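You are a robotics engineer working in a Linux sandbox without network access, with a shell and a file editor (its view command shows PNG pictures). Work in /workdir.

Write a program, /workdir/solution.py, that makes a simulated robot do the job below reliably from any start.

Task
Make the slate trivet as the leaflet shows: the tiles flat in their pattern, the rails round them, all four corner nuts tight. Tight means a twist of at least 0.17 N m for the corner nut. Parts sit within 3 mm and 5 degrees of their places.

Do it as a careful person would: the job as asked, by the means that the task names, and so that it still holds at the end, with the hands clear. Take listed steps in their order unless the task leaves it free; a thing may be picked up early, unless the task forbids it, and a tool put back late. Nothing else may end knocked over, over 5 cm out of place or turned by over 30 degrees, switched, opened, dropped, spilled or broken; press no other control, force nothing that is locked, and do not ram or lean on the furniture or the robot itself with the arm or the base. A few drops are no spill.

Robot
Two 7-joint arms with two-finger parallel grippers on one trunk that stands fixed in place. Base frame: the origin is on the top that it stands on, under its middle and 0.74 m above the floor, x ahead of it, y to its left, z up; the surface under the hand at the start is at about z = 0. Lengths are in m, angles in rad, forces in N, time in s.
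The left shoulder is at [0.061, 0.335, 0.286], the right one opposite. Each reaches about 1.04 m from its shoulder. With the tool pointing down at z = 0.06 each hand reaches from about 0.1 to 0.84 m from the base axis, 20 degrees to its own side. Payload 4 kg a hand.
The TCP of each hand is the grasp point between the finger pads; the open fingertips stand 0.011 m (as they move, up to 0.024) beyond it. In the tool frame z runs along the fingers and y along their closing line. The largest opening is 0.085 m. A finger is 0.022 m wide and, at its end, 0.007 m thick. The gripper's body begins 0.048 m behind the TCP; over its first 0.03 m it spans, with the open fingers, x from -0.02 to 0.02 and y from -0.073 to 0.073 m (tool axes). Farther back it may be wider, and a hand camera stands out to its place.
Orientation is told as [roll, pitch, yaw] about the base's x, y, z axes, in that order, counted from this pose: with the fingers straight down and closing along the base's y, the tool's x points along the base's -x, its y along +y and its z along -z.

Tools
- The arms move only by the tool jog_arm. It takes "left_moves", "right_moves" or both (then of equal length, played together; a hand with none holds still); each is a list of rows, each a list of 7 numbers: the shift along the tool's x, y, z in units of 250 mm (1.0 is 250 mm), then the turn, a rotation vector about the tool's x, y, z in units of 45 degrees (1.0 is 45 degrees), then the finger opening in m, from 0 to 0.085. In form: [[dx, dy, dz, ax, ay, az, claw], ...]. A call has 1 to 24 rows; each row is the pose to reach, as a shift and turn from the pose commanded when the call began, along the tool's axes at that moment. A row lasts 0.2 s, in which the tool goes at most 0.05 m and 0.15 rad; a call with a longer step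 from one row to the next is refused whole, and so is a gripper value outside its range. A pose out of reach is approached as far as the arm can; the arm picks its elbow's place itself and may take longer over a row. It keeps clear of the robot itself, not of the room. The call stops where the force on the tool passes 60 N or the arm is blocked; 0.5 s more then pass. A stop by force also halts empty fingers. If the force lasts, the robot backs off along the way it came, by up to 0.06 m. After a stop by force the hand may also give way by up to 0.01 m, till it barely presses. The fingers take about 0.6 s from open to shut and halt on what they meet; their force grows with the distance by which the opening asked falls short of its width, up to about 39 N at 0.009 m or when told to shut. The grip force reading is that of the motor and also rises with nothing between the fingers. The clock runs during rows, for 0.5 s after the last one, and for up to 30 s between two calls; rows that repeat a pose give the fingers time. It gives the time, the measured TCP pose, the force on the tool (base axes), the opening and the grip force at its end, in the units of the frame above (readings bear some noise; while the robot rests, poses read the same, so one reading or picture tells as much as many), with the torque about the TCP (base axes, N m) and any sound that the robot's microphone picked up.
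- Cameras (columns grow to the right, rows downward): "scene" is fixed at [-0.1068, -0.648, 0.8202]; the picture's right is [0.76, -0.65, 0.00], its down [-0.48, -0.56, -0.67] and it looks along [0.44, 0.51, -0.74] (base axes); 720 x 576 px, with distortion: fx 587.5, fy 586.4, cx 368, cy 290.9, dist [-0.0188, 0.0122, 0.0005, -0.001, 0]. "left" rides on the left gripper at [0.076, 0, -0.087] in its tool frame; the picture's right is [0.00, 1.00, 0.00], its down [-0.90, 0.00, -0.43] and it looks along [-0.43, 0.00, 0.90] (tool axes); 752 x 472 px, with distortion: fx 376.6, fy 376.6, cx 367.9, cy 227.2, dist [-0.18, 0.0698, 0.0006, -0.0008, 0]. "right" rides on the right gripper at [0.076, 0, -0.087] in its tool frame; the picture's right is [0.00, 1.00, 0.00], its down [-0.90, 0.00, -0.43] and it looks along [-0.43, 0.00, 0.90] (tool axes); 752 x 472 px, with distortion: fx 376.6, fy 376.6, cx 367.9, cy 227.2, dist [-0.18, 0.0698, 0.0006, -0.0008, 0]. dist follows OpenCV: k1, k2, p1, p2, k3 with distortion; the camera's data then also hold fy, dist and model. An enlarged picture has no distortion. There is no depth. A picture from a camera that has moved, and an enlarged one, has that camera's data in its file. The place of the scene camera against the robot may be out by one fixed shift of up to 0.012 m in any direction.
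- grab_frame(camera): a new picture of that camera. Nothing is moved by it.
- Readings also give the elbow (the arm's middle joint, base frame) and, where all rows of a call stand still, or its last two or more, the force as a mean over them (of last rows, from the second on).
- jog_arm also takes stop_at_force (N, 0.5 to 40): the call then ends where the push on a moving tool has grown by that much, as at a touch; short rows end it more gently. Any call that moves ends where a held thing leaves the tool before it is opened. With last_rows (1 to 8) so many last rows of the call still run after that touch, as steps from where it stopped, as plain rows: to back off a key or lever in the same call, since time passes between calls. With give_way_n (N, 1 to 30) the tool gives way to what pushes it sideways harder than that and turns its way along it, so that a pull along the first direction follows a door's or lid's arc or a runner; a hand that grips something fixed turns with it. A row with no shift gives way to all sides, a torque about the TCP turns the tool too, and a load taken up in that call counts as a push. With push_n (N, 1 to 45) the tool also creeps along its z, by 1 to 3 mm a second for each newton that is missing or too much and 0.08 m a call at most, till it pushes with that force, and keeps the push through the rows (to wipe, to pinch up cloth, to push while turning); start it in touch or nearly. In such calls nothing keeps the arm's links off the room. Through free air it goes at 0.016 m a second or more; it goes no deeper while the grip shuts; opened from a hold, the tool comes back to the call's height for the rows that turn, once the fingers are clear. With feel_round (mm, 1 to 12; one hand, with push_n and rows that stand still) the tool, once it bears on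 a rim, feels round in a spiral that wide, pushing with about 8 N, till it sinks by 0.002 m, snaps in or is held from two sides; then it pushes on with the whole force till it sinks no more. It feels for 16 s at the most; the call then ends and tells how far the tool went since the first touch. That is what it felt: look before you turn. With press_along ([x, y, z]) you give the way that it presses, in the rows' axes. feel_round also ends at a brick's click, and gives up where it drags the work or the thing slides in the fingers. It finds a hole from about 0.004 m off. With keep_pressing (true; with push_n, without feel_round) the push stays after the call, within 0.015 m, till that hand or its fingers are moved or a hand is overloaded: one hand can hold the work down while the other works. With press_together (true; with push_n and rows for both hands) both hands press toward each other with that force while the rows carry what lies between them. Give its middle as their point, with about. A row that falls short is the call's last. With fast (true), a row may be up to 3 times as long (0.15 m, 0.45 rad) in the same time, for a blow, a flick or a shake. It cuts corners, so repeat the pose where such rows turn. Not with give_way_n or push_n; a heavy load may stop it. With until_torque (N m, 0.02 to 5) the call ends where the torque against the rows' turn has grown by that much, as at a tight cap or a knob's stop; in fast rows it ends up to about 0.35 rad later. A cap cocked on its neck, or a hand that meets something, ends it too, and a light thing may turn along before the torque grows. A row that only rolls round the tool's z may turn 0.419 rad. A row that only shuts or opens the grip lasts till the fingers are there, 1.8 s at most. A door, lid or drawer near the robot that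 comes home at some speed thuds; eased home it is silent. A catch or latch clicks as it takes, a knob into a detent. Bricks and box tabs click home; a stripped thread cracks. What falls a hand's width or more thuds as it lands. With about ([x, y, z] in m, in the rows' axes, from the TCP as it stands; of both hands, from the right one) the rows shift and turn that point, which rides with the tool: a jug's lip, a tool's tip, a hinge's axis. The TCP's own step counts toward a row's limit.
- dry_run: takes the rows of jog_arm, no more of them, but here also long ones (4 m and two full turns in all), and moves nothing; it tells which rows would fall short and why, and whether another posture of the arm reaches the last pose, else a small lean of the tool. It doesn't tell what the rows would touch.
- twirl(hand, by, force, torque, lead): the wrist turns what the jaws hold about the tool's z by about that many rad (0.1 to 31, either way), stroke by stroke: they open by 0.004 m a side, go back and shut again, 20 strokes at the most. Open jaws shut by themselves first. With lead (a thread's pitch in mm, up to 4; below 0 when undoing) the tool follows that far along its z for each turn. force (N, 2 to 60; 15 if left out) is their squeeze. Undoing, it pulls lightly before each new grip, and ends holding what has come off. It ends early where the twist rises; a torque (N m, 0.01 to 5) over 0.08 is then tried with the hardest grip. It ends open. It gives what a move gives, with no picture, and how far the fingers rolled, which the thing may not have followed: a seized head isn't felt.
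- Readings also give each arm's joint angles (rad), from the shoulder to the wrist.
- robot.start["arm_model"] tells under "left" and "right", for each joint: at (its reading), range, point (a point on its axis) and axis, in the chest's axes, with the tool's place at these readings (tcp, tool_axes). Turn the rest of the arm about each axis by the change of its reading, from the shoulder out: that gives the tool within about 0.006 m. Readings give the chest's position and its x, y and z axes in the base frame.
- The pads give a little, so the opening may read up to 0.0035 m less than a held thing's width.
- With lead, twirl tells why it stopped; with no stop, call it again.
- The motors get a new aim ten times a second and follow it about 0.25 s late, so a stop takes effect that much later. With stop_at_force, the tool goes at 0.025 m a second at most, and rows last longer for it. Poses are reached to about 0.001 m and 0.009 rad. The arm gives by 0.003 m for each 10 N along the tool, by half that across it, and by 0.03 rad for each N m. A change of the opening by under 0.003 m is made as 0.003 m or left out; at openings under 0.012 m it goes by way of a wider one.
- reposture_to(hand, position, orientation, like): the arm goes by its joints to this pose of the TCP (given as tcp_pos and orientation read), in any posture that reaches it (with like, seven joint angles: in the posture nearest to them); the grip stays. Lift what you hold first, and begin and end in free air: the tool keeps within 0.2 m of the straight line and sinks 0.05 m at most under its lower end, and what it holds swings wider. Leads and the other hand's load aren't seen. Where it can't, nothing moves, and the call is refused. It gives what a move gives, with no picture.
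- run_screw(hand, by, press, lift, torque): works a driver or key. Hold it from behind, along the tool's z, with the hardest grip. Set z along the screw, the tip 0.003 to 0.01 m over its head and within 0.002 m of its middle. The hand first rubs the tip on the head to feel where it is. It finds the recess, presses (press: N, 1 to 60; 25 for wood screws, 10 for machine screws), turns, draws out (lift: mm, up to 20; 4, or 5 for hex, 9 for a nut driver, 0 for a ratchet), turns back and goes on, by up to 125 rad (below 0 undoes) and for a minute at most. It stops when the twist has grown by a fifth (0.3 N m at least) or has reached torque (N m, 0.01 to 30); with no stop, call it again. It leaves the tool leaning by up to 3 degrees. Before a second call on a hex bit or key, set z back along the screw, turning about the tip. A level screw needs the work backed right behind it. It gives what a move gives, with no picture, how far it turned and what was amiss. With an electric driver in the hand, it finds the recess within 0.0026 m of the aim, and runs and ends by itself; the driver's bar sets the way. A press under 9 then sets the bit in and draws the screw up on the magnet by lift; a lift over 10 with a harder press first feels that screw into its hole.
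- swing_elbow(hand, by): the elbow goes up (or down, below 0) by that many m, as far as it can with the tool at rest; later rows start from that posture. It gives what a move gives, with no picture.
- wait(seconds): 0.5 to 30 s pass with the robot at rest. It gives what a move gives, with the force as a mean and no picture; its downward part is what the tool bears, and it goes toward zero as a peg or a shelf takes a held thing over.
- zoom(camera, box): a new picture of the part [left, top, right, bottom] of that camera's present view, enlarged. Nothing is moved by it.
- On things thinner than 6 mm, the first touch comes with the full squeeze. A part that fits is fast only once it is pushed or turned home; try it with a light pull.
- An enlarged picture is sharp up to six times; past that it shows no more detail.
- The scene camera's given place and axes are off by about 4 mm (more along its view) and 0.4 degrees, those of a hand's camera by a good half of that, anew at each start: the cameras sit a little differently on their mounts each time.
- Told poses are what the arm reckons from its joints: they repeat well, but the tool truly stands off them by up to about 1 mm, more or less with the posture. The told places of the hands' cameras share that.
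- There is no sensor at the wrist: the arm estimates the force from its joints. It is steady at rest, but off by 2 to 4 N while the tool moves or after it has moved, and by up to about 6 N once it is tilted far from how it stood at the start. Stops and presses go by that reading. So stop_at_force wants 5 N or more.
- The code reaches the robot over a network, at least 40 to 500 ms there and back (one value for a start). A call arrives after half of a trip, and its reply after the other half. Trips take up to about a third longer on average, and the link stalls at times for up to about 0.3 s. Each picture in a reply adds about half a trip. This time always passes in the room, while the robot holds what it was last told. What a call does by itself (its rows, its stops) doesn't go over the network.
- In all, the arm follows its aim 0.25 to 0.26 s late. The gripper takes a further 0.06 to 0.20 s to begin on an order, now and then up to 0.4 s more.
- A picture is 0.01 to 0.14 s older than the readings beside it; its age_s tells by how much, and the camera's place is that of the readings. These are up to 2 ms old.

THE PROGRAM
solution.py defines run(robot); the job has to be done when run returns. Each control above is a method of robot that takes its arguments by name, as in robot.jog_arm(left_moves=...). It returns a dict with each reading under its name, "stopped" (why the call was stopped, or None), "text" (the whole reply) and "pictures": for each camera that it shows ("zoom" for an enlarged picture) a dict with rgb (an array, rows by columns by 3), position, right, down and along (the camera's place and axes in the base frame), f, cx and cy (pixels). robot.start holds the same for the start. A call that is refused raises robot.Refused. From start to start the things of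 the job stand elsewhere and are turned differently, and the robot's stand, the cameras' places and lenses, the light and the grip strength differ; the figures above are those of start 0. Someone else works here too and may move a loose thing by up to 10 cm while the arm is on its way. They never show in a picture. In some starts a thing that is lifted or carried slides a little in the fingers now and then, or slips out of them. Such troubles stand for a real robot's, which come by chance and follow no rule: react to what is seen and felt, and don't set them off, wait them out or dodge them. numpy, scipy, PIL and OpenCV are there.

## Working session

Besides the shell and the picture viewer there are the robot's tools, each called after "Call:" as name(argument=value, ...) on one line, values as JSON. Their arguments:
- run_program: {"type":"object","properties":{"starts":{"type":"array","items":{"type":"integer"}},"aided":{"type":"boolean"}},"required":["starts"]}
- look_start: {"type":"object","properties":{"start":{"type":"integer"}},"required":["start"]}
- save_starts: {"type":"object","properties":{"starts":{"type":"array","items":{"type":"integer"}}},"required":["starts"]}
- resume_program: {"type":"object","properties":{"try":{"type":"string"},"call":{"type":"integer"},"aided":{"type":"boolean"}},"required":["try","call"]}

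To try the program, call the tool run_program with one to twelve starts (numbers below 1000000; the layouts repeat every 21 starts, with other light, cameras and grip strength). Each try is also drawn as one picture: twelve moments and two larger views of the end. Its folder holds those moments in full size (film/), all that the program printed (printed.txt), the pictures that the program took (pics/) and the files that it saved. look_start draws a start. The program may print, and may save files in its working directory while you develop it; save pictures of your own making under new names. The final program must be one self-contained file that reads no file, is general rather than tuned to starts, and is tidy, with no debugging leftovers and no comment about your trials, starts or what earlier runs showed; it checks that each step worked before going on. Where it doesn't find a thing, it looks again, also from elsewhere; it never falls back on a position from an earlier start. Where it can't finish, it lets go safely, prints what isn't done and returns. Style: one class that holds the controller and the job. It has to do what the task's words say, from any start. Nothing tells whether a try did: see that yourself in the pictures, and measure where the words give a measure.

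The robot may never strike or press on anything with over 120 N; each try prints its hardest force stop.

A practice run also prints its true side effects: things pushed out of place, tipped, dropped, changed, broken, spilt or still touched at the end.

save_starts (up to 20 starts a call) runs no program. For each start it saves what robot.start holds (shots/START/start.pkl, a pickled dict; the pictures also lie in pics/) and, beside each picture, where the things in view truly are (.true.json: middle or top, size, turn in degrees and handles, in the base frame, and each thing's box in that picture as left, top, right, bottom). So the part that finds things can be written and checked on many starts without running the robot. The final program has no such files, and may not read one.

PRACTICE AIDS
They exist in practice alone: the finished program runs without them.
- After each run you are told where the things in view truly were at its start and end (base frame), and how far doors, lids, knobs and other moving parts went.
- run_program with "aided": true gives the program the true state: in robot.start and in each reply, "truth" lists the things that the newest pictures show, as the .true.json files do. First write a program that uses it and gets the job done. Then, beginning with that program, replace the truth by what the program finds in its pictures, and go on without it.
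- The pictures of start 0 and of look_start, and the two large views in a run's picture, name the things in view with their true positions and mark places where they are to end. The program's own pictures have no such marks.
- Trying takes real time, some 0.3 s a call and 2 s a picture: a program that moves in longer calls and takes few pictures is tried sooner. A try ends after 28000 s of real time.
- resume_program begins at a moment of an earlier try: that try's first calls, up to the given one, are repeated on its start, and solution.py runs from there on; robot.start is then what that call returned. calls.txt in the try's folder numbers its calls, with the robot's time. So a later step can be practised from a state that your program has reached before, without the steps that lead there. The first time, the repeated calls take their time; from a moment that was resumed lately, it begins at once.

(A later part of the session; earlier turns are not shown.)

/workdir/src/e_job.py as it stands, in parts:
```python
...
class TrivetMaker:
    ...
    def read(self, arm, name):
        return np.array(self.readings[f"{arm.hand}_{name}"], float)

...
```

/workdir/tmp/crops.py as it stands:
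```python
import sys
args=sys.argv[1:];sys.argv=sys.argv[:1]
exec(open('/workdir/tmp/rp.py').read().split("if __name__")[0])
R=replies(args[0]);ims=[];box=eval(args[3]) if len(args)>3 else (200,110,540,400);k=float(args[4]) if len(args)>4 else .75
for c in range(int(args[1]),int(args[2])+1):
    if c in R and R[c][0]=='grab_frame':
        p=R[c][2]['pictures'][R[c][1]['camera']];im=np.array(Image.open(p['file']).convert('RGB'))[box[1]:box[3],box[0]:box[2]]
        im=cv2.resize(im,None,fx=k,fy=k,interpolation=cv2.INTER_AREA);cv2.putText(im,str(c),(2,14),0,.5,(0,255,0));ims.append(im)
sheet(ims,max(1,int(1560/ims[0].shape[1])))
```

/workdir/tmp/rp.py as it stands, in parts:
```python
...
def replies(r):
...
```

View /workdir/tmp/a.png

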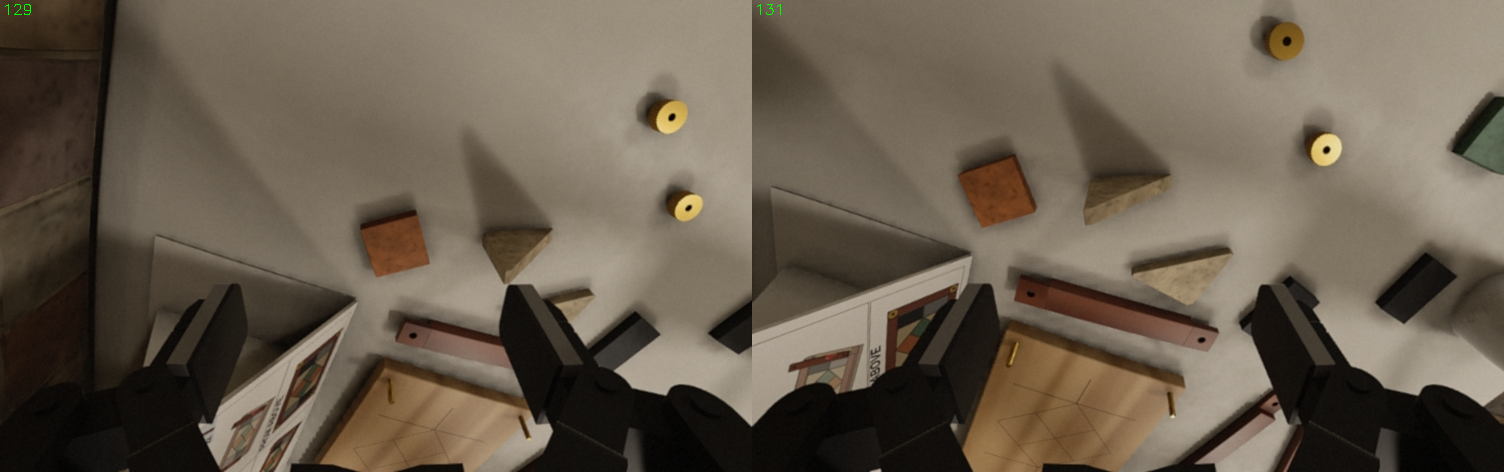

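```bash
cd /workdir && python tmp/rp.py 37_14 76 111 | cut -c1-190; python tmp/crops.py 37_14 76 105 "(0,0,752,472)" 0.68; grep -v "known" runs/037_start14/printed.txt | cut -c1-160 | head -50; python - <<'P'
import sys
sys.argv=sys.argv[:1]
exec(open('/workdir/tmp/rp.py').read().split("if __name__")[0])
R=replies('37_14')
for c in (73,87,95,103,271):
    print(c,[(t['centre'],t['yaw'],t['tilt']) for t in R[c][2]['truth'] if 'grey' in t['name']])
P
```

```text
76 168.4 grab l 0  [331.9 304.8 67.5 | 0.00 51.62 -47.10] op 0.0708 gf 0 F [-1.6  0.   1. ] Tz -0.26  ['097_left.png']
77 170.0 jog_ l 2  [294.4 344.4 46.2 | -0.06 51.51 -47.21] op 0.0571 gf 0 F [-2.  -0.2  0.9] Tz -0.46  
78 171.6 jog_ l 5 {'stop_at_force': 8} [294.5 344.3 24.2 | -0.00 51.51 -47.21] op 0.0569 gf 0 F [-2.5  0.3  1. ] Tz -0.32  
79 172.8 jog_ l 1  [294.7 344.2 24.4 | 0.00 51.51 -47.10] op 0.0408 gf 42 F [-2.8  0.1  0.8] Tz -0.34  
80 177.4 jog_ l 20  [266.0 367.5 116.2 | 0.11 -38.50 -110.29] op 0.0408 gf 42 F [ 0.8  2.1 -1.8] Tz -0.15  
81 178.4 jog_ l 2  [265.1 366.6 60.0 | -0.11 -38.62 -110.07] op 0.0408 gf 42 F [ 2.1  2.3 -2.4] Tz -0.16  
82 180.0 jog_ l 4 {'stop_at_force': 6} [265.5 367.1 45.8 | 0.00 -38.50 -110.18] op 0.0408 gf 42 F [2.1 2.  0. ] Tz -0.26 stopped in row 4 (left hand): the force on the tool changed by as muc
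83 181.5 jog_ l 1  [265.5 367.1 45.7 | 0.00 -38.50 -110.18] op 0.0475 gf 0 F [ 2.   1.8 -0.5] Tz -0.27  
84 182.7 jog_ l 1  [265.6 367.1 45.7 | 0.00 -38.50 -110.18] op 0.0852 gf 0 F [ 2.2  1.7 -0.3] Tz -0.28  
85 184.0 jog_ l 3  [265.2 367.8 136.0 | 0.00 -38.39 -110.24] op 0.0852 gf 0 F [ 1.8  3.7 -2. ] Tz -0.12  
86 187.4 jog_ l 9  [344.7 424.0 199.5 | -0.23 0.00 -161.57] op 0.0852 gf 0 F [-0.3  1.4  0.4] Tz 0.07  
87 187.4 grab l 0  [344.7 424.0 199.5 | -0.23 0.00 -161.57] op 0.0852 gf 0 F [-0.3  1.4  0.4] Tz 0.07  ['110_left.png']
88 193.3 jog_ l 4  [235.6 333.4 146.9 | 0.23 -22.57 -146.91] op 0.0139 gf 0 F [ 0.5  1.  -1.8] Tz -0.03  
89 193.3 grab l 0  [235.6 333.4 146.9 | 0.23 -22.57 -146.91] op 0.0139 gf 0 F [ 0.5  1.  -1.8] Tz -0.03  ['113_left.png']
90 195.3 jog_ l 3  [255.9 319.0 136.4 | -0.17 -23.03 -161.98] op 0.0139 gf 0 F [0.  1.7 0.3] Tz -0.03  
91 197.5 jog_ l 8 {'stop_at_force': 8} [255.9 319.4 98.7 | -0.17 -22.98 -161.80] op 0.0137 gf 0 F [1.1 1.3 0.2] Tz -0.16  
92 200.3 jog_ l 11 {'stop_at_force': 8} [273.1 366.6 99.3 | -0.23 -22.92 -161.80] op 0.0139 gf 0 F [ 0.8  0.5 -1.3] Tz -0.23  
93 201.2 jog_ l 2  [273.2 366.7 139.5 | -0.23 -22.80 -161.80] op 0.0139 gf 0 F [ 0.9 -0.4 -2.4] Tz -0.36  
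94 202.9 jog_ l 4  [360.4 329.8 200.2 | 0.23 -0.23 -179.91] op 0.0852 gf 0 F [ 0.5  0.4 -1.7] Tz -0.10  
95 202.9 grab l 0  [360.4 329.8 200.2 | 0.23 -0.23 -179.91] op 0.0852 gf 0 F [ 0.5  0.4 -1.7] Tz -0.10  ['119_left.png']
96 208.6 jog_ l 4  [235.3 357.4 147.1 | 0.29 -22.98 165.13] op 0.0139 gf 0 F [ 0.2  0.5 -0.4] Tz -0.03  
97 208.6 grab l 0  [235.3 357.4 147.1 | 0.29 -22.98 165.13] op 0.0139 gf 0 F [ 0.2  0.5 -0.4] Tz -0.03  ['122_left.png']
98 210.3 jog_ l 2  [256.7 313.5 136.7 | 0.11 -22.98 164.73] op 0.0139 gf 0 F [-0.9  1.  -0.6] Tz 0.07  
99 212.4 jog_ l 8 {'stop_at_force': 8} [256.2 313.6 98.7 | 0.17 -22.92 164.78] op 0.0139 gf 0 F [ 0.4  0.6 -0.6] Tz 0.03  
100 215.4 jog_ l 11 {'stop_at_force': 8} [272.0 361.4 98.7 | 0.17 -22.92 164.78] op 0.0139 gf 0 F [-0.4  1.  -1.3] Tz -0.17  
101 216.4 jog_ l 2  [272.4 360.2 139.3 | 0.06 -22.80 164.78] op 0.0139 gf 0 F [ 0.1  0.7 -2.4] Tz -0.20  
102 218.8 jog_ l 4  [359.3 329.6 199.6 | -0.23 0.00 179.91] op 0.0852 gf 0 F [0.4 0.2 0. ] Tz -0.04  
103 218.8 grab l 0  [359.3 329.6 199.6 | -0.23 0.00 179.91] op 0.0852 gf 0 F [0.4 0.2 0. ] Tz -0.04  ['128_left.png']
104 224.4 jog_ l 4  [234.1 357.3 147.7 | 0.17 -22.80 165.01] op 0.0139 gf 0 F [ 0.5 -0.2 -0.4] Tz -0.19  
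105 224.4 grab l 0  [234.1 357.3 147.7 | 0.17 -22.80 165.01] op 0.0139 gf 0 F [ 0.5 -0.2 -0.4] Tz -0.19  ['131_left.png']
106 226.3 jog_ l 2  [255.9 312.7 136.1 | 0.00 -22.98 165.07] op 0.0139 gf 0 F [-1.   1.6 -1.1] Tz 0.00  
107 228.5 jog_ l 8 {'stop_at_force': 8} [256.0 312.8 99.4 | 0.00 -22.98 165.07] op 0.0139 gf 0 F [0.2 1.2 0.2] Tz 0.05  
108 231.4 jog_ l 11 {'stop_at_force': 8} [272.6 360.3 99.7 | 0.00 -22.92 165.18] op 0.0139 gf 0 F [-0.7 -1.6 -0.7] Tz -0.26  
109 232.4 jog_ l 2  [272.3 360.3 140.7 | 0.00 -22.80 165.07] op 0.0139 gf 0 F [-0.8  1.7 -2.2] Tz -0.18  
110 234.1 jog_ l 4  [360.0 329.8 198.7 | -0.17 0.11 179.91] op 0.0852 gf 0 F [-0.6  1.8 -1.5] Tz -0.05  
111 234.1 grab l 0  [360.0 329.8 198.7 | -0.17 0.11 179.91] op 0.0852 gf 0 F [-0.6  1.8 -1.5] Tz -0.05  ['137_left.png']
  101.7 s  [41] STOOD black tile at [0.21709209 0.22883841 0.        ]
  120.7 s  [51] FLAT AGAIN black tile [array([ 0.508, -0.403]), array([0.22 , 0.181])]
  144.0 s  [63] STOOD orange tile at [ 0.15729029 -0.02533466  0.        ]
  160.3 s  [73] FLAT AGAIN orange tile [array([0.095, 0.213]), array([ 0.194, -0.028])]
  184.0 s  [85] STOOD grey tile at [0.2571993  0.34472984 0.        ]
 1121.1 s  [560] too much has gone wrong with this step
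 1139.4 s  [567] the green tile slipped out of the left hand
 1170.4 s  [583] STOOD green tile at [ 0.2059991  -0.41465075  0.        ]
 1234.1 s  [617] green tile laid, 0.5 mm and 0.0 degrees off
 1236.0 s  [619] the nut isn't on its stud
 1252.6 s  [626] green tile laid, 0.4 mm and 0.0 degrees off
 1254.2 s  [628] the nut isn't on its stud
 1341.8 s  [651] green tile laid, 0.5 mm and 0.1 degrees off
 1343.8 s  [653] the nut isn't on its stud
 3465.9 s  [1133] the board isn't where it was
 3470.6 s  [1136] the board isn't where it was
 3470.6 s  [1136] too much has gone wrong with this step
 3474.8 s  [1138] the beige tile isn't where it was
 3504.0 s  [1154] STOOD beige tile at [0.42097812 0.42228985 0.        ]
 3633.6 s  [1206] beige tile laid, 1.0 mm and 0.0 degrees off
 3635.9 s  [1208] the nut isn't on its stud
 3683.7 s  [1221] the beige tile isn't where it was
 3729.9 s  [1234] the beige tile on side 0 isn't where it was
 3747.0 s  [1241] the beige tile on side 2 isn't where it was
 3851.2 s  [1273] beige tile laid, 0.6 mm and 0.1 degrees off
 3857.8 s  [1276] the nut isn't on its stud
 3857.8 s  [1276] too much has gone wrong with this step
73 []
87 []
95 []
103 []
271 []
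```

View /workdir/tmp/a.png

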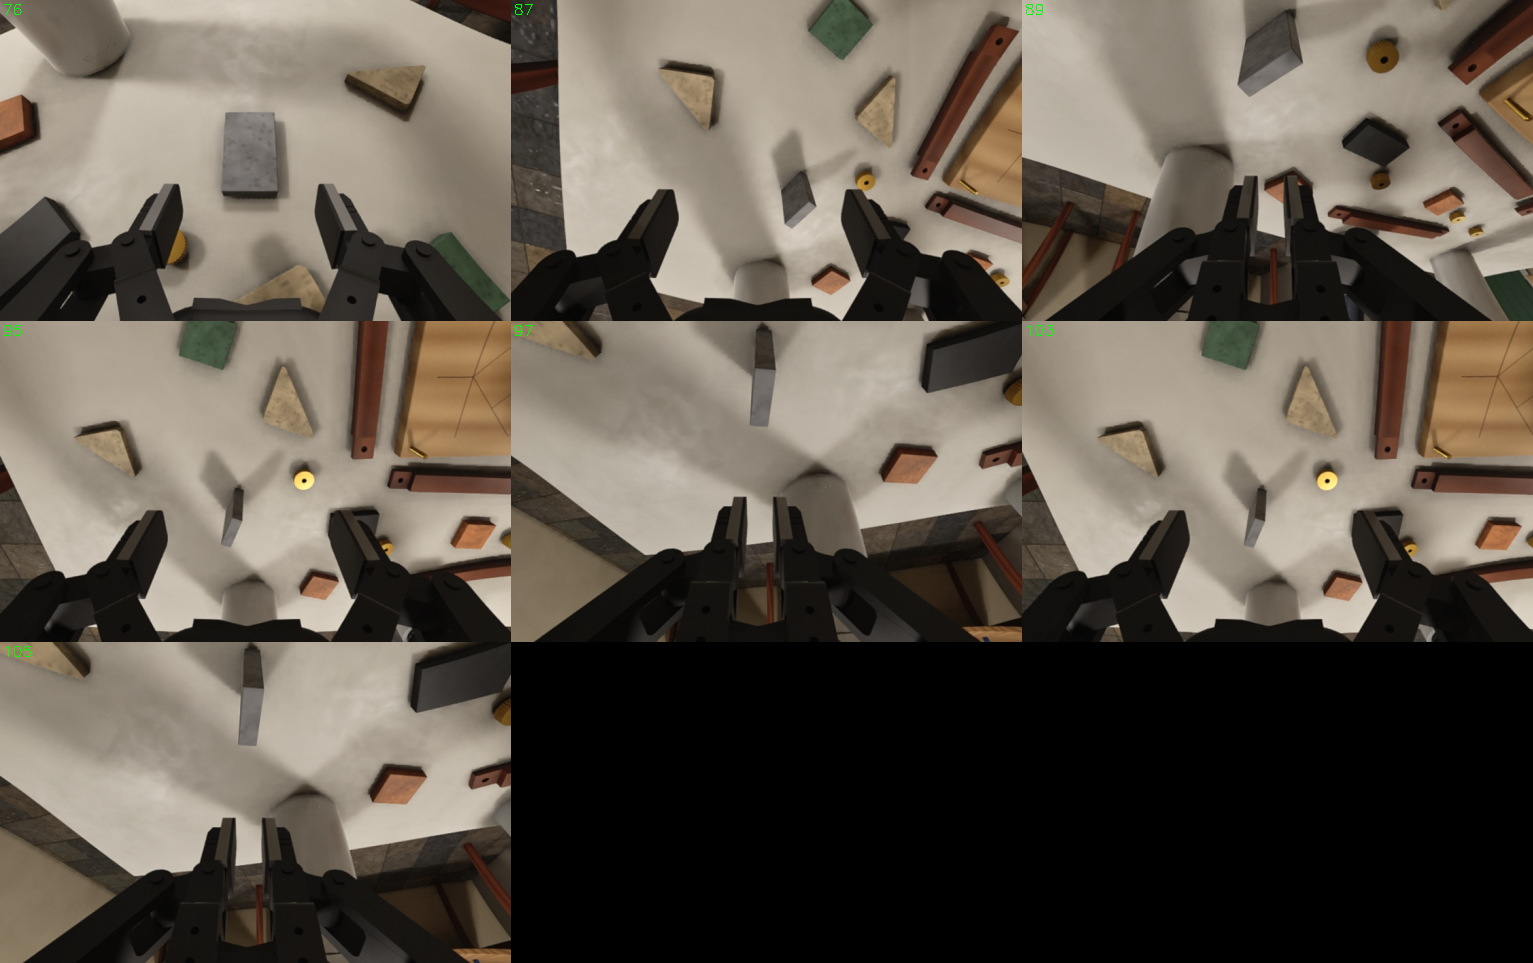

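```bash
cd /workdir && wc -l src/*.py && cat build.sh && ls runs | tail -20
```

```text
   434 src/a_head.py
   212 src/b_vision.py
   231 src/c_find.py
   198 src/d_arm.py
  1260 src/e_job.py
  2335 total
#!/bin/bash
# usage: build.sh [extra dev file]
cd /workdir
python - "$@" <<'P'
import glob,sys
parts=[open(f).read().rstrip('\n') for f in sorted(glob.glob('src/[a-e]_*.py'))]+[open(f).read().rstrip('\n') for f in sys.argv[1:]]
open('solution.py','w').write('\n\n\n'.join(parts)+'\n')
P
python -c "import ast;ast.parse(open('solution.py').read())" && wc -l solution.py
031_start47
031_start48
031_start53
031_start60
031_start62
032_start33
033_start33
034_start55
035_start55
036_start42
036_start44
036_start51
036_start54
036_start57
036_start69
036_start74
036_start83
037_start1
037_start12
037_start14
```

```bash
cd /workdir && sed -n 1,470p src/e_job.py
```

```text
# ---------------------------------------------------------------- the controller and the job

LOOK_HEIGHT, SURVEY_HEIGHT, PRESS_DEPTH = 0.07, 0.28, 0.0016
SNUG_TORQUE, FIRM_TORQUE = 0.19, 0.27
PART_NAMES, FLAT_LIES = [name for name in KINDS if family(name) == name], ("nut", "upturned nut")
TABLE = prism(rectangle(-3, 3, -3, 3), -1, 0)
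CELLS = np.dstack(np.meshgrid(np.arange(-0.06, 1.2, 0.03), np.arange(-0.9, 0.9, 0.03), [0.0])).reshape(-1, 3)


class TrivetMaker:
    """Finds the kit on the table and puts it together in the leaflet's order.

    Whatever goes wrong on the way raises RuntimeError; the job then takes stock and goes on from what it sees.
    """

    def __init__(self, robot):
        self.robot, self.readings = robot, dict(robot.start)
        self.arms = [make_arm(hand, robot.start) for hand in HANDS]
        self.shoulders = np.array([arm.shoulder for arm in self.arms])
        self.stand = stand_balls(self.shoulders)
        self.steps = leaflet_steps()
        self.seats = [seat for step in self.steps for seat in step]
        self.board = self.leaflet = self.wall = self.odds = self.active = self.lost = None
        self.board_in_doubt, self.inspected, self.detours, self.setbacks = False, False, 0, 0
        self.furniture, self.loose, self.phantoms, self.table_points = [], [], [], list(self.shoulders[:, :2])
        self.dice, self.troubles = np.random.default_rng(0), (RuntimeError, ValueError, robot.Refused)

    def say(self, text):
        print(f"{self.readings['clock']:7.1f} s  {text}")

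    # ------------------------------------------------------------ controls

    def call(self, control, **arguments):
        reply = getattr(self.robot, control)(**arguments)
        self.readings.update(reply)
        return reply

    def read(self, arm, name):
        return np.array(self.readings[f"{arm.hand}_{name}"], float)

    def tool(self, arm):
        return tool_pose(self.readings, arm.hand)

    def station(self, arm):
        station, wrist = stations_of(arm, self.tool(arm)), arm.sign * self.read(arm, "joint angles")[6]
        station[ROLL] = wrist + wrap(station[ROLL] - wrist)
        return station

    def other(self, arm):
        return self.arms[arm is self.arms[0]]

    def reckon(self, arm):
        """Keep track of the pose last commanded, from which rows count; the tool stands within a small step of it."""
        error = unscrew(inverse(arm.aim) @ self.tool(arm))
        arm.aim = arm.aim @ screw(error * np.where(np.abs(error) > np.repeat([0.001, 0.009], 3), 1, 0.25))

    def jog(self, arm, rows, **options):
        """Play rows of shifts, turns and openings; tells whether the hand stopped at a touch."""
        moves = np.round(np.array(rows) / [*ROW_UNITS, 1], 6).tolist()
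        stopped = self.call("jog_arm", **{f"{arm.hand}_moves": moves}, **options)["stopped"]
        arm.aim = arm.aim @ screw(rows[-1][:6])
        self.reckon(arm)
        self.feel_load(arm)
        if stopped and not options:
            arm.mishaps.append(self.station(arm))
            raise RuntimeError(f"the {arm.hand} hand was stopped: {stopped}")
        return bool(stopped)

    def feel_load(self, arm):
        if arm.load and self.read(arm, "opening") < KINDS[arm.load.name].width - 0.006:
            self.lost = Item(name=arm.load.name, frame=self.tool(arm) @ inverse(arm.load.grip))
            arm.load = None
            raise RuntimeError(f"the {self.lost.name} slipped out of the {arm.hand} hand")

    def play(self, arm, path, **options):
        """Go through tool poses; tells whether the hand stopped at a touch."""
        for first in range(0, len(path), MOST_ROWS):
            back, poses = inverse(arm.aim), path[first:first + MOST_ROWS]
            if self.jog(arm, [[*unscrew(back @ frame), arm.claw] for frame in poses], **options):
                return True
            if np.abs(shortfall(self.tool(arm), poses[-1]) / np.repeat([0.012, 0.04], 3)).max() > 1:
                arm.mishaps.append(stations_of(arm, poses[-1]))
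                raise RuntimeError(f"the {arm.hand} hand fell short of its aim")
        return False

    def line(self, start, goal, step=ROW_SHIFT):
        change = unscrew(inverse(start) @ goal)
        count = 1 + int(max(np.linalg.norm(change[:3]) / step, np.linalg.norm(change[3:]) / ROW_TURN))
        return [start @ screw(change * k / count) for k in range(1, count + 1)]

    def move(self, arm, goal):
        self.play(arm, self.line(arm.aim, goal))

    def lift(self, arm, by):
        self.move(arm, raised(arm.aim, by))

    def lower(self, arm, height, force=8, line=UP):
        """Go down a line slowly till the TCP is at this height; tells whether something was touched on the way."""
        goal = pose(*line * (height - arm.aim[2, 3]) / line[2]) @ arm.aim
        return self.play(arm, self.line(arm.aim, goal, 0.005), stop_at_force=force)

    def settle(self, arm, goal, within, points):
        """Go to a pose near by, so exactly that these points in tool axes are over their places.

        The arm moves in small steps, so it comes at the pose anew till that is so.
        """
        def miss():
            return np.hypot(*(carry(self.tool(arm), points) - carry(goal, points))[:, :2].T).max()

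        self.move(arm, goal)
        for allowed in within + np.linspace(0, 0.0003, 7):
            if np.linalg.norm(self.read(arm, "ft_force")) > 12:
                arm.mishaps.append(self.station(arm))
                raise RuntimeError(f"the {arm.hand} hand touches something")
            if allowed - 0.0007 < miss() < allowed + 0.0005:
                self.snap(arm)
            if miss() < allowed:
                break
            side = self.dice.uniform(0, TURN)
            self.play(arm, [pose(0.003 * np.cos(side), 0.003 * np.sin(side), 0.002) @ goal @ pose(yaw=0.03), goal])

    def set_claw(self, arm, opening):
        arm.claw = min(WIDE_OPEN, float(opening))
        self.jog(arm, [[0, 0, 0, 0, 0, 0, arm.claw]])

    # ------------------------------------------------------------ getting about

    def cover(self, arm):
        """Balls that cover the hand and what it holds, in tool axes."""
        hand = hand_balls(min(WIDE_OPEN, max(arm.claw, self.read(arm, "opening"))))
        return np.vstack([hand, load_balls(arm.load.name, arm.load.grip)]) if arm.load else hand

    def balls(self, arm):
        return arm_balls(arm, self.read(arm, "joint angles"), self.cover(arm))

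    def sweep(self, arm, path):
        """The balls that an arm covers at each pose of a path from where it is: its elbow swings along."""
        return arm_balls(arm, follow(arm, self.read(arm, "joint angles"), path), self.cover(arm))

    def clearance(self, balls, others=None):
        """How far each set of balls stays from the furniture, the stand and other balls; fingertips get the least margin."""
        room = [outside(solid, balls[..., :3]) - balls[..., 3] for solid in self.furniture]
        room += [ball_gaps(balls, self.stand) - np.minimum(balls[..., 3] - 0.009, 0.008)]
        room += [] if others is None else [ball_gaps(balls, others) - 0.02]
        return np.min(room, 0).min(-1)

    def effort(self, arm, tools, opening):
        """How awkward each of a stack of tool poses is for an arm; infinite where it can't take the pose."""
        flat = tools.reshape(-1, 4, 4)
        stations, costs = stations_of(arm, flat), np.full(len(flat), np.inf)
        near = (np.abs(stations[:, REACH] - 0.45) < 0.28) & (np.abs(stations[:, ROLL]) < 3.0)
        if near.any():
            stations = stations[near]
            angles = postures(arm, stations)
            balls = arm_balls(arm, angles, hand_balls(min(opening, WIDE_OPEN)))
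            room, bulk = self.clearance(balls), balls[:, balls[0, :, 3] > 0.015]
            studs = np.c_[carry(self.board, [stud.corners[8:].mean(0) for stud in STUDS]), np.zeros(4)]
            good = reaches(arm, angles, flat[near], 0.025) & (room > 0.005)
            good &= (lowest(bulk) > 0.018) & (ball_gaps(bulk, studs).min(-1) > 0.003)
            good &= (outside(placed(FRAMED_BOARD, self.board), bulk[..., :3]) - bulk[..., 3]).min(-1) > -0.003
            rise = (TRAVEL_HEIGHT - lowest(balls)).clip(0)[:, None, None] * (0, 0, 1, 0)
            good &= self.clearance(np.hstack([balls + rise / 2, balls + rise])) > -0.001
            excess = np.c_[0.04 - room, np.hypot(*stations[:, OUTWARD:].T), np.abs(stations[:, ROLL]) - 2.2,
                           np.abs(angles[:, 0]) - 1.8, 0.8 - angles[:, 3], angles[:, 3] - 2.3, 0.2 - angles[:, 5],
                           stations[:, REACH] - 0.7, 0.28 - np.hypot(*(flat[near, :2, 3] - self.other(arm).shoulder[:2]).T)]
            cost = excess.clip(0) @ (200, 10, 4, 12, 6, 12, 4, 500, 400)
            for mishap in arm.mishaps:
                cost += 12 * (way_length(mishap, stations) < 0.4)
            costs[near] = np.where(good, cost, np.inf)
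        return costs.reshape(tools.shape[:-2])

    def approach_cost(self, arm, tools):
        return way_length(self.station(arm), stations_of(arm, tools)) + 5 * (arm is not self.active)

    def route(self, arm, end, others=None):
        """Tool poses that lead to a station clear of everything, and the balls that they sweep; None if there are none."""
        local, start, angles = self.cover(arm), self.station(arm), self.read(arm, "joint angles")
        lifted = np.array([start, end])
        for station, tool in zip(lifted, tools_at(arm, lifted)):
            station[HEIGHT] += max(0, TRAVEL_HEIGHT - (carry(tool, local[:, :3])[:, 2] - local[:, 3]).min())
        for attempt in range(120):
            mix = np.sort(self.dice.uniform(-0.3, 1.3, (2, 6)), 0).clip(0, 1) if attempt > 3 else np.outer((0.2, 0.8), np.ones(6))
            vias = lifted[0] + mix * (lifted[1] - lifted[0])
            vias[:, HEIGHT] += (0, 0.04, 0.1, 0.2)[attempt % 4]
            vias += self.dice.normal(size=(2, 6)) * (0.3, 0.1, 0, 0.6, 0.15, 0.15) * min(1, max(0, attempt - 3) / 30)
            corners = [start, lifted[0], *(vias if attempt else []), lifted[1], end]
            legs = [leg(arm, a, b) for a, b in zip(corners, corners[1:])]
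            path = tools_at(arm, np.vstack([start, *legs]))
            joints = follow(arm, angles, path)
            balls = arm_balls(arm, joints, local)
            room, up, down = self.clearance(balls, others), len(legs[0]), len(path) - len(legs[-1])
            if (reaches(arm, joints, path, -0.01)[1:].all() and lowest(balls[up:down]).min() > TRAVEL_HEIGHT - 0.006
                    and room[down - 1:].min() > -0.004 and room[up:down].min() > min(0.025, room[up], room[down - 1]) - 0.003):
                return Item(path=path[1:], balls=balls)
        return None

    def travel(self, arm, goal, opening=None):
        """Take a hand to a tool pose anywhere, with the other arm out of its way."""
        self.active, arm.claw = arm, arm.claw if opening is None else min(WIDE_OPEN, opening)
        if not arm.load:
            self.straighten(arm)
        end, idle = stations_of(arm, goal), self.other(arm)
        route = self.route(arm, end)
        if route and not self.make_way(idle, route.balls.reshape(-1, 4)):
            route = self.route(arm, end, self.balls(idle))
        if route is None:
            arm.mishaps.append(end)
            self.make_way(arm, self.balls(idle) + (0, 0, 0, 0.15))
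            self.straighten(arm, 0.55 if arm.load else 0)
            raise RuntimeError(f"the {arm.hand} hand has no clear way")
        self.play(arm, route.path)

    def make_way(self, arm, swept):
        """Park an arm clear of the balls that the other will sweep; tells whether it is clear."""
        if ball_gaps(self.balls(arm), swept).min() > 0.05:
            return True
        self.straighten(arm)
        here, gap = self.station(arm), ball_gaps(self.balls(arm), swept).min()
        for count, bearing, near, high in ((300, 1.6, 0.27, 0.42), (900, 1.9, 0.19, 0.55)):
            parks = self.dice.uniform((-bearing, near, 0.15, -2.2, 0, 0), (bearing, 0.5, high, 2.2, 0, 0), (count, 6))
            parks[::2, ROLL] = np.clip(here[ROLL], -2, 2)
            balls = arm_balls(arm, postures(arm, parks), self.cover(arm))
            room, over_board = (np.array([ball_gaps(park, others).min() for park in balls])
                                for others in (swept, np.c_[self.board[None, :3, 3], 0.2]))
            cost = self.effort(arm, tools_at(arm, parks), WIDE_OPEN) + way_length(here, parks)
            cost += 60 * (0.2 - room).clip(0) + 20 * (0.2 - over_board).clip(0) + np.where(room > max(0.025, gap), 0, np.inf)
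            for index in np.argsort(cost)[:min(4, np.isfinite(cost).sum())]:
                route = self.route(arm, parks[index], self.balls(self.other(arm)))
                if route:
                    self.play(arm, route.path)
                    return True
        return gap > 0.025

    def clear_path(self, arm, path):
        """Make sure that an arm has room to follow a path of tool poses."""
        balls = self.sweep(arm, path)
        if self.clearance(balls).min() < -0.012 or not self.make_way(self.other(arm), balls.reshape(-1, 4)):
            arm.mishaps.append(stations_of(arm, path[-1]))
            raise RuntimeError(f"the {arm.hand} arm has no room to go on")

    def straighten(self, arm, allowed=0.55):
        """Bring an arm back to its elbow-up posture if it has strayed from that."""
        if np.abs(postures(arm, self.station(arm)[None])[0] - self.read(arm, "joint angles")).max() < allowed:
            return
        if self.station(arm)[HEIGHT] < 0.13:
            self.lift(arm, 0.14 - self.station(arm)[HEIGHT])
        here, angles = self.station(arm), self.read(arm, "joint angles")
        ends = here + self.dice.normal(size=(150, 6)) * (0.3, 0.08, 0.05, 0.3, 0, 0)
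        ends = ends.clip((-1.5, 0.3, 0.16, -2.6, 0, 0), (1.5, 0.62, 0.38, 2.6, 0, 0))
        goals = postures(arm, ends)
        balls = arm_balls(arm, np.linspace(angles, goals, 20), self.cover(arm))
        room = self.clearance(balls, self.balls(self.other(arm)))
        good = (room.min(0) > np.minimum(0.02, room[0] - 0.003)) & (lowest(balls).min(0) > TRAVEL_HEIGHT)
        cost = np.abs(goals - angles).max(1) + 30 * (0.06 - room.min(0)).clip(0) + np.where(good, 0, np.inf)
        cost += self.effort(arm, tools_at(arm, ends), WIDE_OPEN) / 5
        for index in np.argsort(cost)[:min(4, np.isfinite(cost).sum())]:
            position, orientation = told_pose(tools_at(arm, ends[index]))
            with suppress(self.robot.Refused):
                self.call("reposture_to", hand=arm.hand, position=position, orientation=orientation, like=goals[index].tolist())
                self.reckon(arm)
                return

    # ------------------------------------------------------------ looking

    def view_of(self, picture, arm=None):
        """A picture of an arm's camera, or of the scene camera, with what the robot itself hides marked."""
        view = make_view(picture)
        view.told, view.trust = view.frame, 1.0 if arm else 0.15
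        block_balls(view, np.vstack([self.balls(other) for other in self.arms if other is not arm]))
        if arm:
            view.frame = camera_and_tool(arm, view.told)[0]
            block_fingers(view, self.tool(arm), min(WIDE_OPEN, self.read(arm, "opening")))
        view.tint = table_tint(view)
        if arm:
            arm.tint = view.tint if arm.tint is None else arm.tint
            view.tint[1:] = arm.tint[1:]
        return view

    def snap(self, arm):
        """Take a picture with a hand's camera, and sharpen the readings of that hand's pose by the camera's."""
        picture = self.call("grab_frame", camera=arm.hand)["pictures"][arm.hand]
        told = make_camera(picture).frame
        compare_camera(arm, self.tool(arm), told)
        self.readings.update(zip((f"{arm.hand}_tcp_pos", f"{arm.hand}_orientation"), told_pose(camera_and_tool(arm, told)[1])))
        return picture

    def look(self, arm):
        return self.view_of(self.snap(arm), arm)

    def masked(self, view):
        """A view without the robot's stand and the leaflet, whose drawings look like parts."""
        view = Item(**{**vars(view), "blocked": view.blocked.copy()})
        block_balls(view, self.stand)
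        block_out(view, placed(LEAFLET, self.leaflet).corners, 2)
        return view

    def laid_parts(self):
        return [seat for seat in self.seats if seat.laid is not None]

    def assembly(self):
        """The board with all that has been laid on it, as one model."""
        model = joined([(BOARD, np.eye(4))] + [(KINDS[seat.name].shape, seat.laid) for seat in self.laid_parts()])
        model.solids += STUDS
        return model

    def things(self, but=None):
        """The name and solid of everything on the table but one loose part."""
        return ([("board", placed(BOARD.body, self.board))]
                + [(seat.name, body(seat.name, self.board @ seat.laid)) for seat in self.laid_parts()]
                + [(part.name, body(part.name, part.frame)) for part in self.loose if part is not but])

    def clutter(self, but=None):
        return [solid for _, solid in self.things(but)] + [placed(stud, self.board) for stud in STUDS]

    def free_seats(self, name):
        return [seat for seat in self.seats if seat.name == family(name) and seat.laid is None]

    def on_board(self, part):
        return outside(prism(BOARD.outline, -1, 1), carry(inverse(self.board), part.frame[:3, 3])) < 0

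    def wanted(self, name):
        """How many parts of a kind must be lying about."""
        return len(self.free_seats(name)) - sum(family(arm.load.name) == family(name) for arm in self.arms if arm.load)

    def known(self, name):
        return [part for part in self.loose if family(part.name) == family(name)]

    def forget(self, *parts):
        self.loose = [other for other in self.loose if not any(other is part for part in parts)]

    def dismiss(self, part):
        """A part can't be felt where it seemed to lie: it has to be looked for elsewhere."""
        self.forget(part)
        self.lost = part
        self.phantoms.append(part.frame[:3, 3])

    def locate_board(self, view, blockers=(), guesses=None):
        """Measure the board anew; what lies on it goes along."""
        model, snug, results = self.assembly(), (0.0015, 0.0015, 0.001, 0.003, 0.003, 0.008), []
        blockers = [*blockers, placed(LEAFLET, self.leaflet)]
        for guess in guesses or [levelled(self.board, BOARD_HEIGHT)]:
            results.append(fit(view, model, guess, snug, blockers))
            if results[-1].share < 0.6:
                rough = fit(view, model, guess, (0.008, 0.008, 0, 0, 0, 0.05), blockers)
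                results.append(fit(view, model, rough.frame, snug, blockers))
        best = max(results, key=lambda result: result.share * (result.seen > 30))
        self.board_in_doubt = best.share < 0.55 or best.seen <= 30
        if self.board_in_doubt:
            raise RuntimeError("the board isn't where it was")
        for part in filter(self.on_board, self.loose):
            part.frame = best.frame @ inverse(self.board) @ part.frame
        self.board = best.frame

    def match(self, view, part, guess, reach):
        """Fit a part near a guess; the merit is 0 if it isn't there."""
        sort, loose = KINDS[part.name], float(askew(guess))
        lever = np.abs(sort.shape.outline).max() if sort.period else np.inf
        slack = (reach * (2 if part.name.endswith("rail") else 1), reach, 0.0015 * loose, 0.05 * loose,
                 0.002 / lever * loose, 0.6 * reach / lever)
        result = fit(view, sort.shape, guess, slack, self.clutter(part))
        hue = hue_fit(view, part.name, result.frame)
        least = np.interp(hue, (0.4, 0.8), (0.93, 0.55) if sort.shape.plain else (0.8, 0.62))
        result.merit = result.support * (0.4 + 0.6 * hue) * (1 - 15 * reach) * (result.whole > 0.2 and result.share > least)
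        return result

    def rests(self, part, frame):
        """The ways in which a part may have come to rest at about this place."""
        solids = [solid for _, solid in self.things(part)]
        narrow, wide = (resting(part.name, frame, solids, margin) for margin in (-0.003, 0.002))
        return [narrow] if np.allclose(narrow, wide, atol=0.002) else [narrow, wide]

    def spot(self, view, part, guesses=()):
        """Measure a part where it is thought to lie; tells whether it is there."""
        guesses = [rest for guess in (part.frame, *guesses) for rest in [guess] + (self.rests(part, guess) if askew(guess) else [])]
        best = max((self.match(view, part, guess, reach) for guess in guesses for reach in (0.0015, 0.005)),
                   key=lambda result: result.merit)
        if best.merit:
            part.frame, part.distance = best.frame, np.linalg.norm(best.frame[:3, 3] - view.frame[:3, 3])
        return best.merit > 0

    def strays(self, view, name, middle, radius):
        """Where a picture may show a part that lies on others or has fallen over: each time its merit, and the part."""
        part, sort, things = loose_part(name, None), KINDS[name], self.things()
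        guesses = [self.board @ raised(seat.frame, rise) for seat in self.free_seats(name) for rise in (0, sort.release)
                   if not sort.shape.plain and name == seat.name]
        # Its patch of colour tells little of how a nut on its rim is turned.
        turns, least = (8, 0.48) if name == "tipped nut" else (1, 0.22 if sort.shape.plain else 0.32)
        for level in (0.004, BOARD_HEIGHT + 0.002, BOARD_HEIGHT + 0.014):
            for place, turn in itertools.product(stray_places(view, name, level, middle, radius, things), range(turns)):
                for rest in self.rests(part, place @ pose(yaw=turn * TURN / turns)):
                    if abs(rest[2, 3] - level) < 0.012:
                        guesses += self.rests(part, self.match(view, part, rest, 0.006).frame)
        for result in [self.match(view, part, guess, 0.002) for guess in guesses if guess[2, 2] > 0.87]:
            merit = result.merit * result.whole * (0.75 if askew(result.frame) else 1)
            touching = gaps([body(name, result.frame)], [solid for _, solid in things])[0] < 0.01
            fallen_over = (name not in PART_NAMES and result.share > 0.8
                           and colour_fit(view, name, result.frame)[2] > (0.6 if name in STANDING else 0.7))
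            if (merit > least and (touching or fallen_over)
                    and not any(apart(result, other) < 0.015 for other in self.known(name))
                    and not any(np.linalg.norm(result.frame[:3, 3] - place) < 0.004 for place in self.phantoms)):
                yield merit, loose_part(name, result.frame)

    def find_stray(self, view, name, middle, radius):
        """Note the likeliest place of a part that doesn't lie as parts do at the start."""
        view = self.masked(view)
        found = [pair for lie in KINDS if family(lie) == family(name) for pair in self.strays(view, lie, middle, radius)]
        if found:
            self.loose.append(max(found, key=lambda pair: pair[0])[1])

    def notice(self, view, middle, radius):
        """Note the parts that a picture shows lying on the table round a point."""
        view = self.masked(view)
        block_out(view, carry(self.board, prism(BOARD.outline, -0.012, 0).corners))
        found = find_parts(view, [name for name in PART_NAMES if self.wanted(name)], middle, radius)
        found = [part for part in found if outside(placed(WALL, self.wall), part.frame[:3, 3]) > 0 and not self.on_board(part)]
        for part in found:
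            part.distance = np.linalg.norm(part.frame[:3, 3] - view.frame[:3, 3])
            same = next((old for old in self.known(part.name) if apart(old, part) < 0.015), None)
            if same is None:
                # A stretch of a long rail looks like a short one.
                if any(overlap(old, part) and self.match(view, old, old.frame, 0.0015).merit
                       for old in self.known("long rail") if part.name != old.name):
                    continue
                self.forget(*[old for old in self.loose if overlap(old, part)])
                unseen = [old for old in self.known(part.name) if all(apart(old, new) > 0.015 for new in found)]
                if unseen and len(self.known(part.name)) >= self.wanted(part.name):
                    self.forget(min(unseen, key=lambda old: apart(old, part)))
                self.loose.append(part)
            elif part.distance < same.distance or apart(same, part) > 0.003:
                same.frame, same.distance = nearest_turn(part.name, part.frame, same.frame), part.distance
                self.table_points.append(part.frame[:2, 3])

    def lookouts(self, height):
        """Poses from which a hand can survey the table, each with the cells that it would see."""
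        stances = [(reach, roll, 0) for reach in (0.3, 0.43, 0.56, 0.68) for roll in (-2.3, -1.2, 0, 1.2, 2.3)] + [(0.66, 0, 0.5)]
        stations = np.array([(bearing, reach, height, roll, lean, 0) for bearing in np.arange(-1.6, 1.7, 0.32)
                             for reach, roll, lean in stances])
        out = []
        for arm in self.arms:
            tools = tools_at(arm, stations)
            for tool, cost in zip(tools, self.effort(arm, tools, WIDE_OPEN)):
                if np.isfinite(cost) and np.linalg.norm(tool[:2, 3] - self.board[:2, 3]) < 0.6:
                    seen = self.shows(Item(**{**vars(arm.camera), "frame": tool @ arm.camera.frame}))
                    out.append(Item(arm=arm, tool=tool, cost=cost, seen=seen))
        return out

    def shows(self, view):
        eye = view.frame[:3, 3]
        return (in_sight(view, project(view, CELLS), 25) & (unit(eye - CELLS)[:, 2] > 0.6)
                & ~hides(placed(LEAFLET, self.leaflet), CELLS, eye))

    def odds_round(self, frame, spread):
        """How likely a part is in each cell of the table, if it lies about this far from a place."""
        odds = np.exp(-(np.linalg.norm(CELLS[:, :2] - frame[:2, 3], axis=1) / spread) ** 4) + 0.003
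        return odds * (outside(placed(WALL, self.wall), CELLS) > 0.01)

    def survey(self, names, odds, most_views, height=SURVEY_HEIGHT):
        """Look over the table till all parts of these kinds are known; the odds go down where it has been searched."""
        lookouts = self.lookouts(height)
        for _ in range(min(most_views, len(lookouts))):
            if all(len(self.known(name)) >= self.wanted(name) for name in names):
                return
            gains = [odds @ out.seen / (10 + out.cost + self.approach_cost(out.arm, out.tool)) for out in lookouts]
            best = lookouts.pop(int(np.argmax(gains * self.dice.uniform(0.9, 1, len(gains)))))
            odds[best.seen] *= 0.6
            self.travel(best.arm, best.tool, WIDE_OPEN)
            view = self.look(best.arm)
            middle = view.frame[:2, 3] + 0.12 * view.frame[:2, 2]
            self.notice(view, middle, 1.7 * height)
            if len(names) == 1 and len(self.known(names[0])) < self.wanted(names[0]):
```

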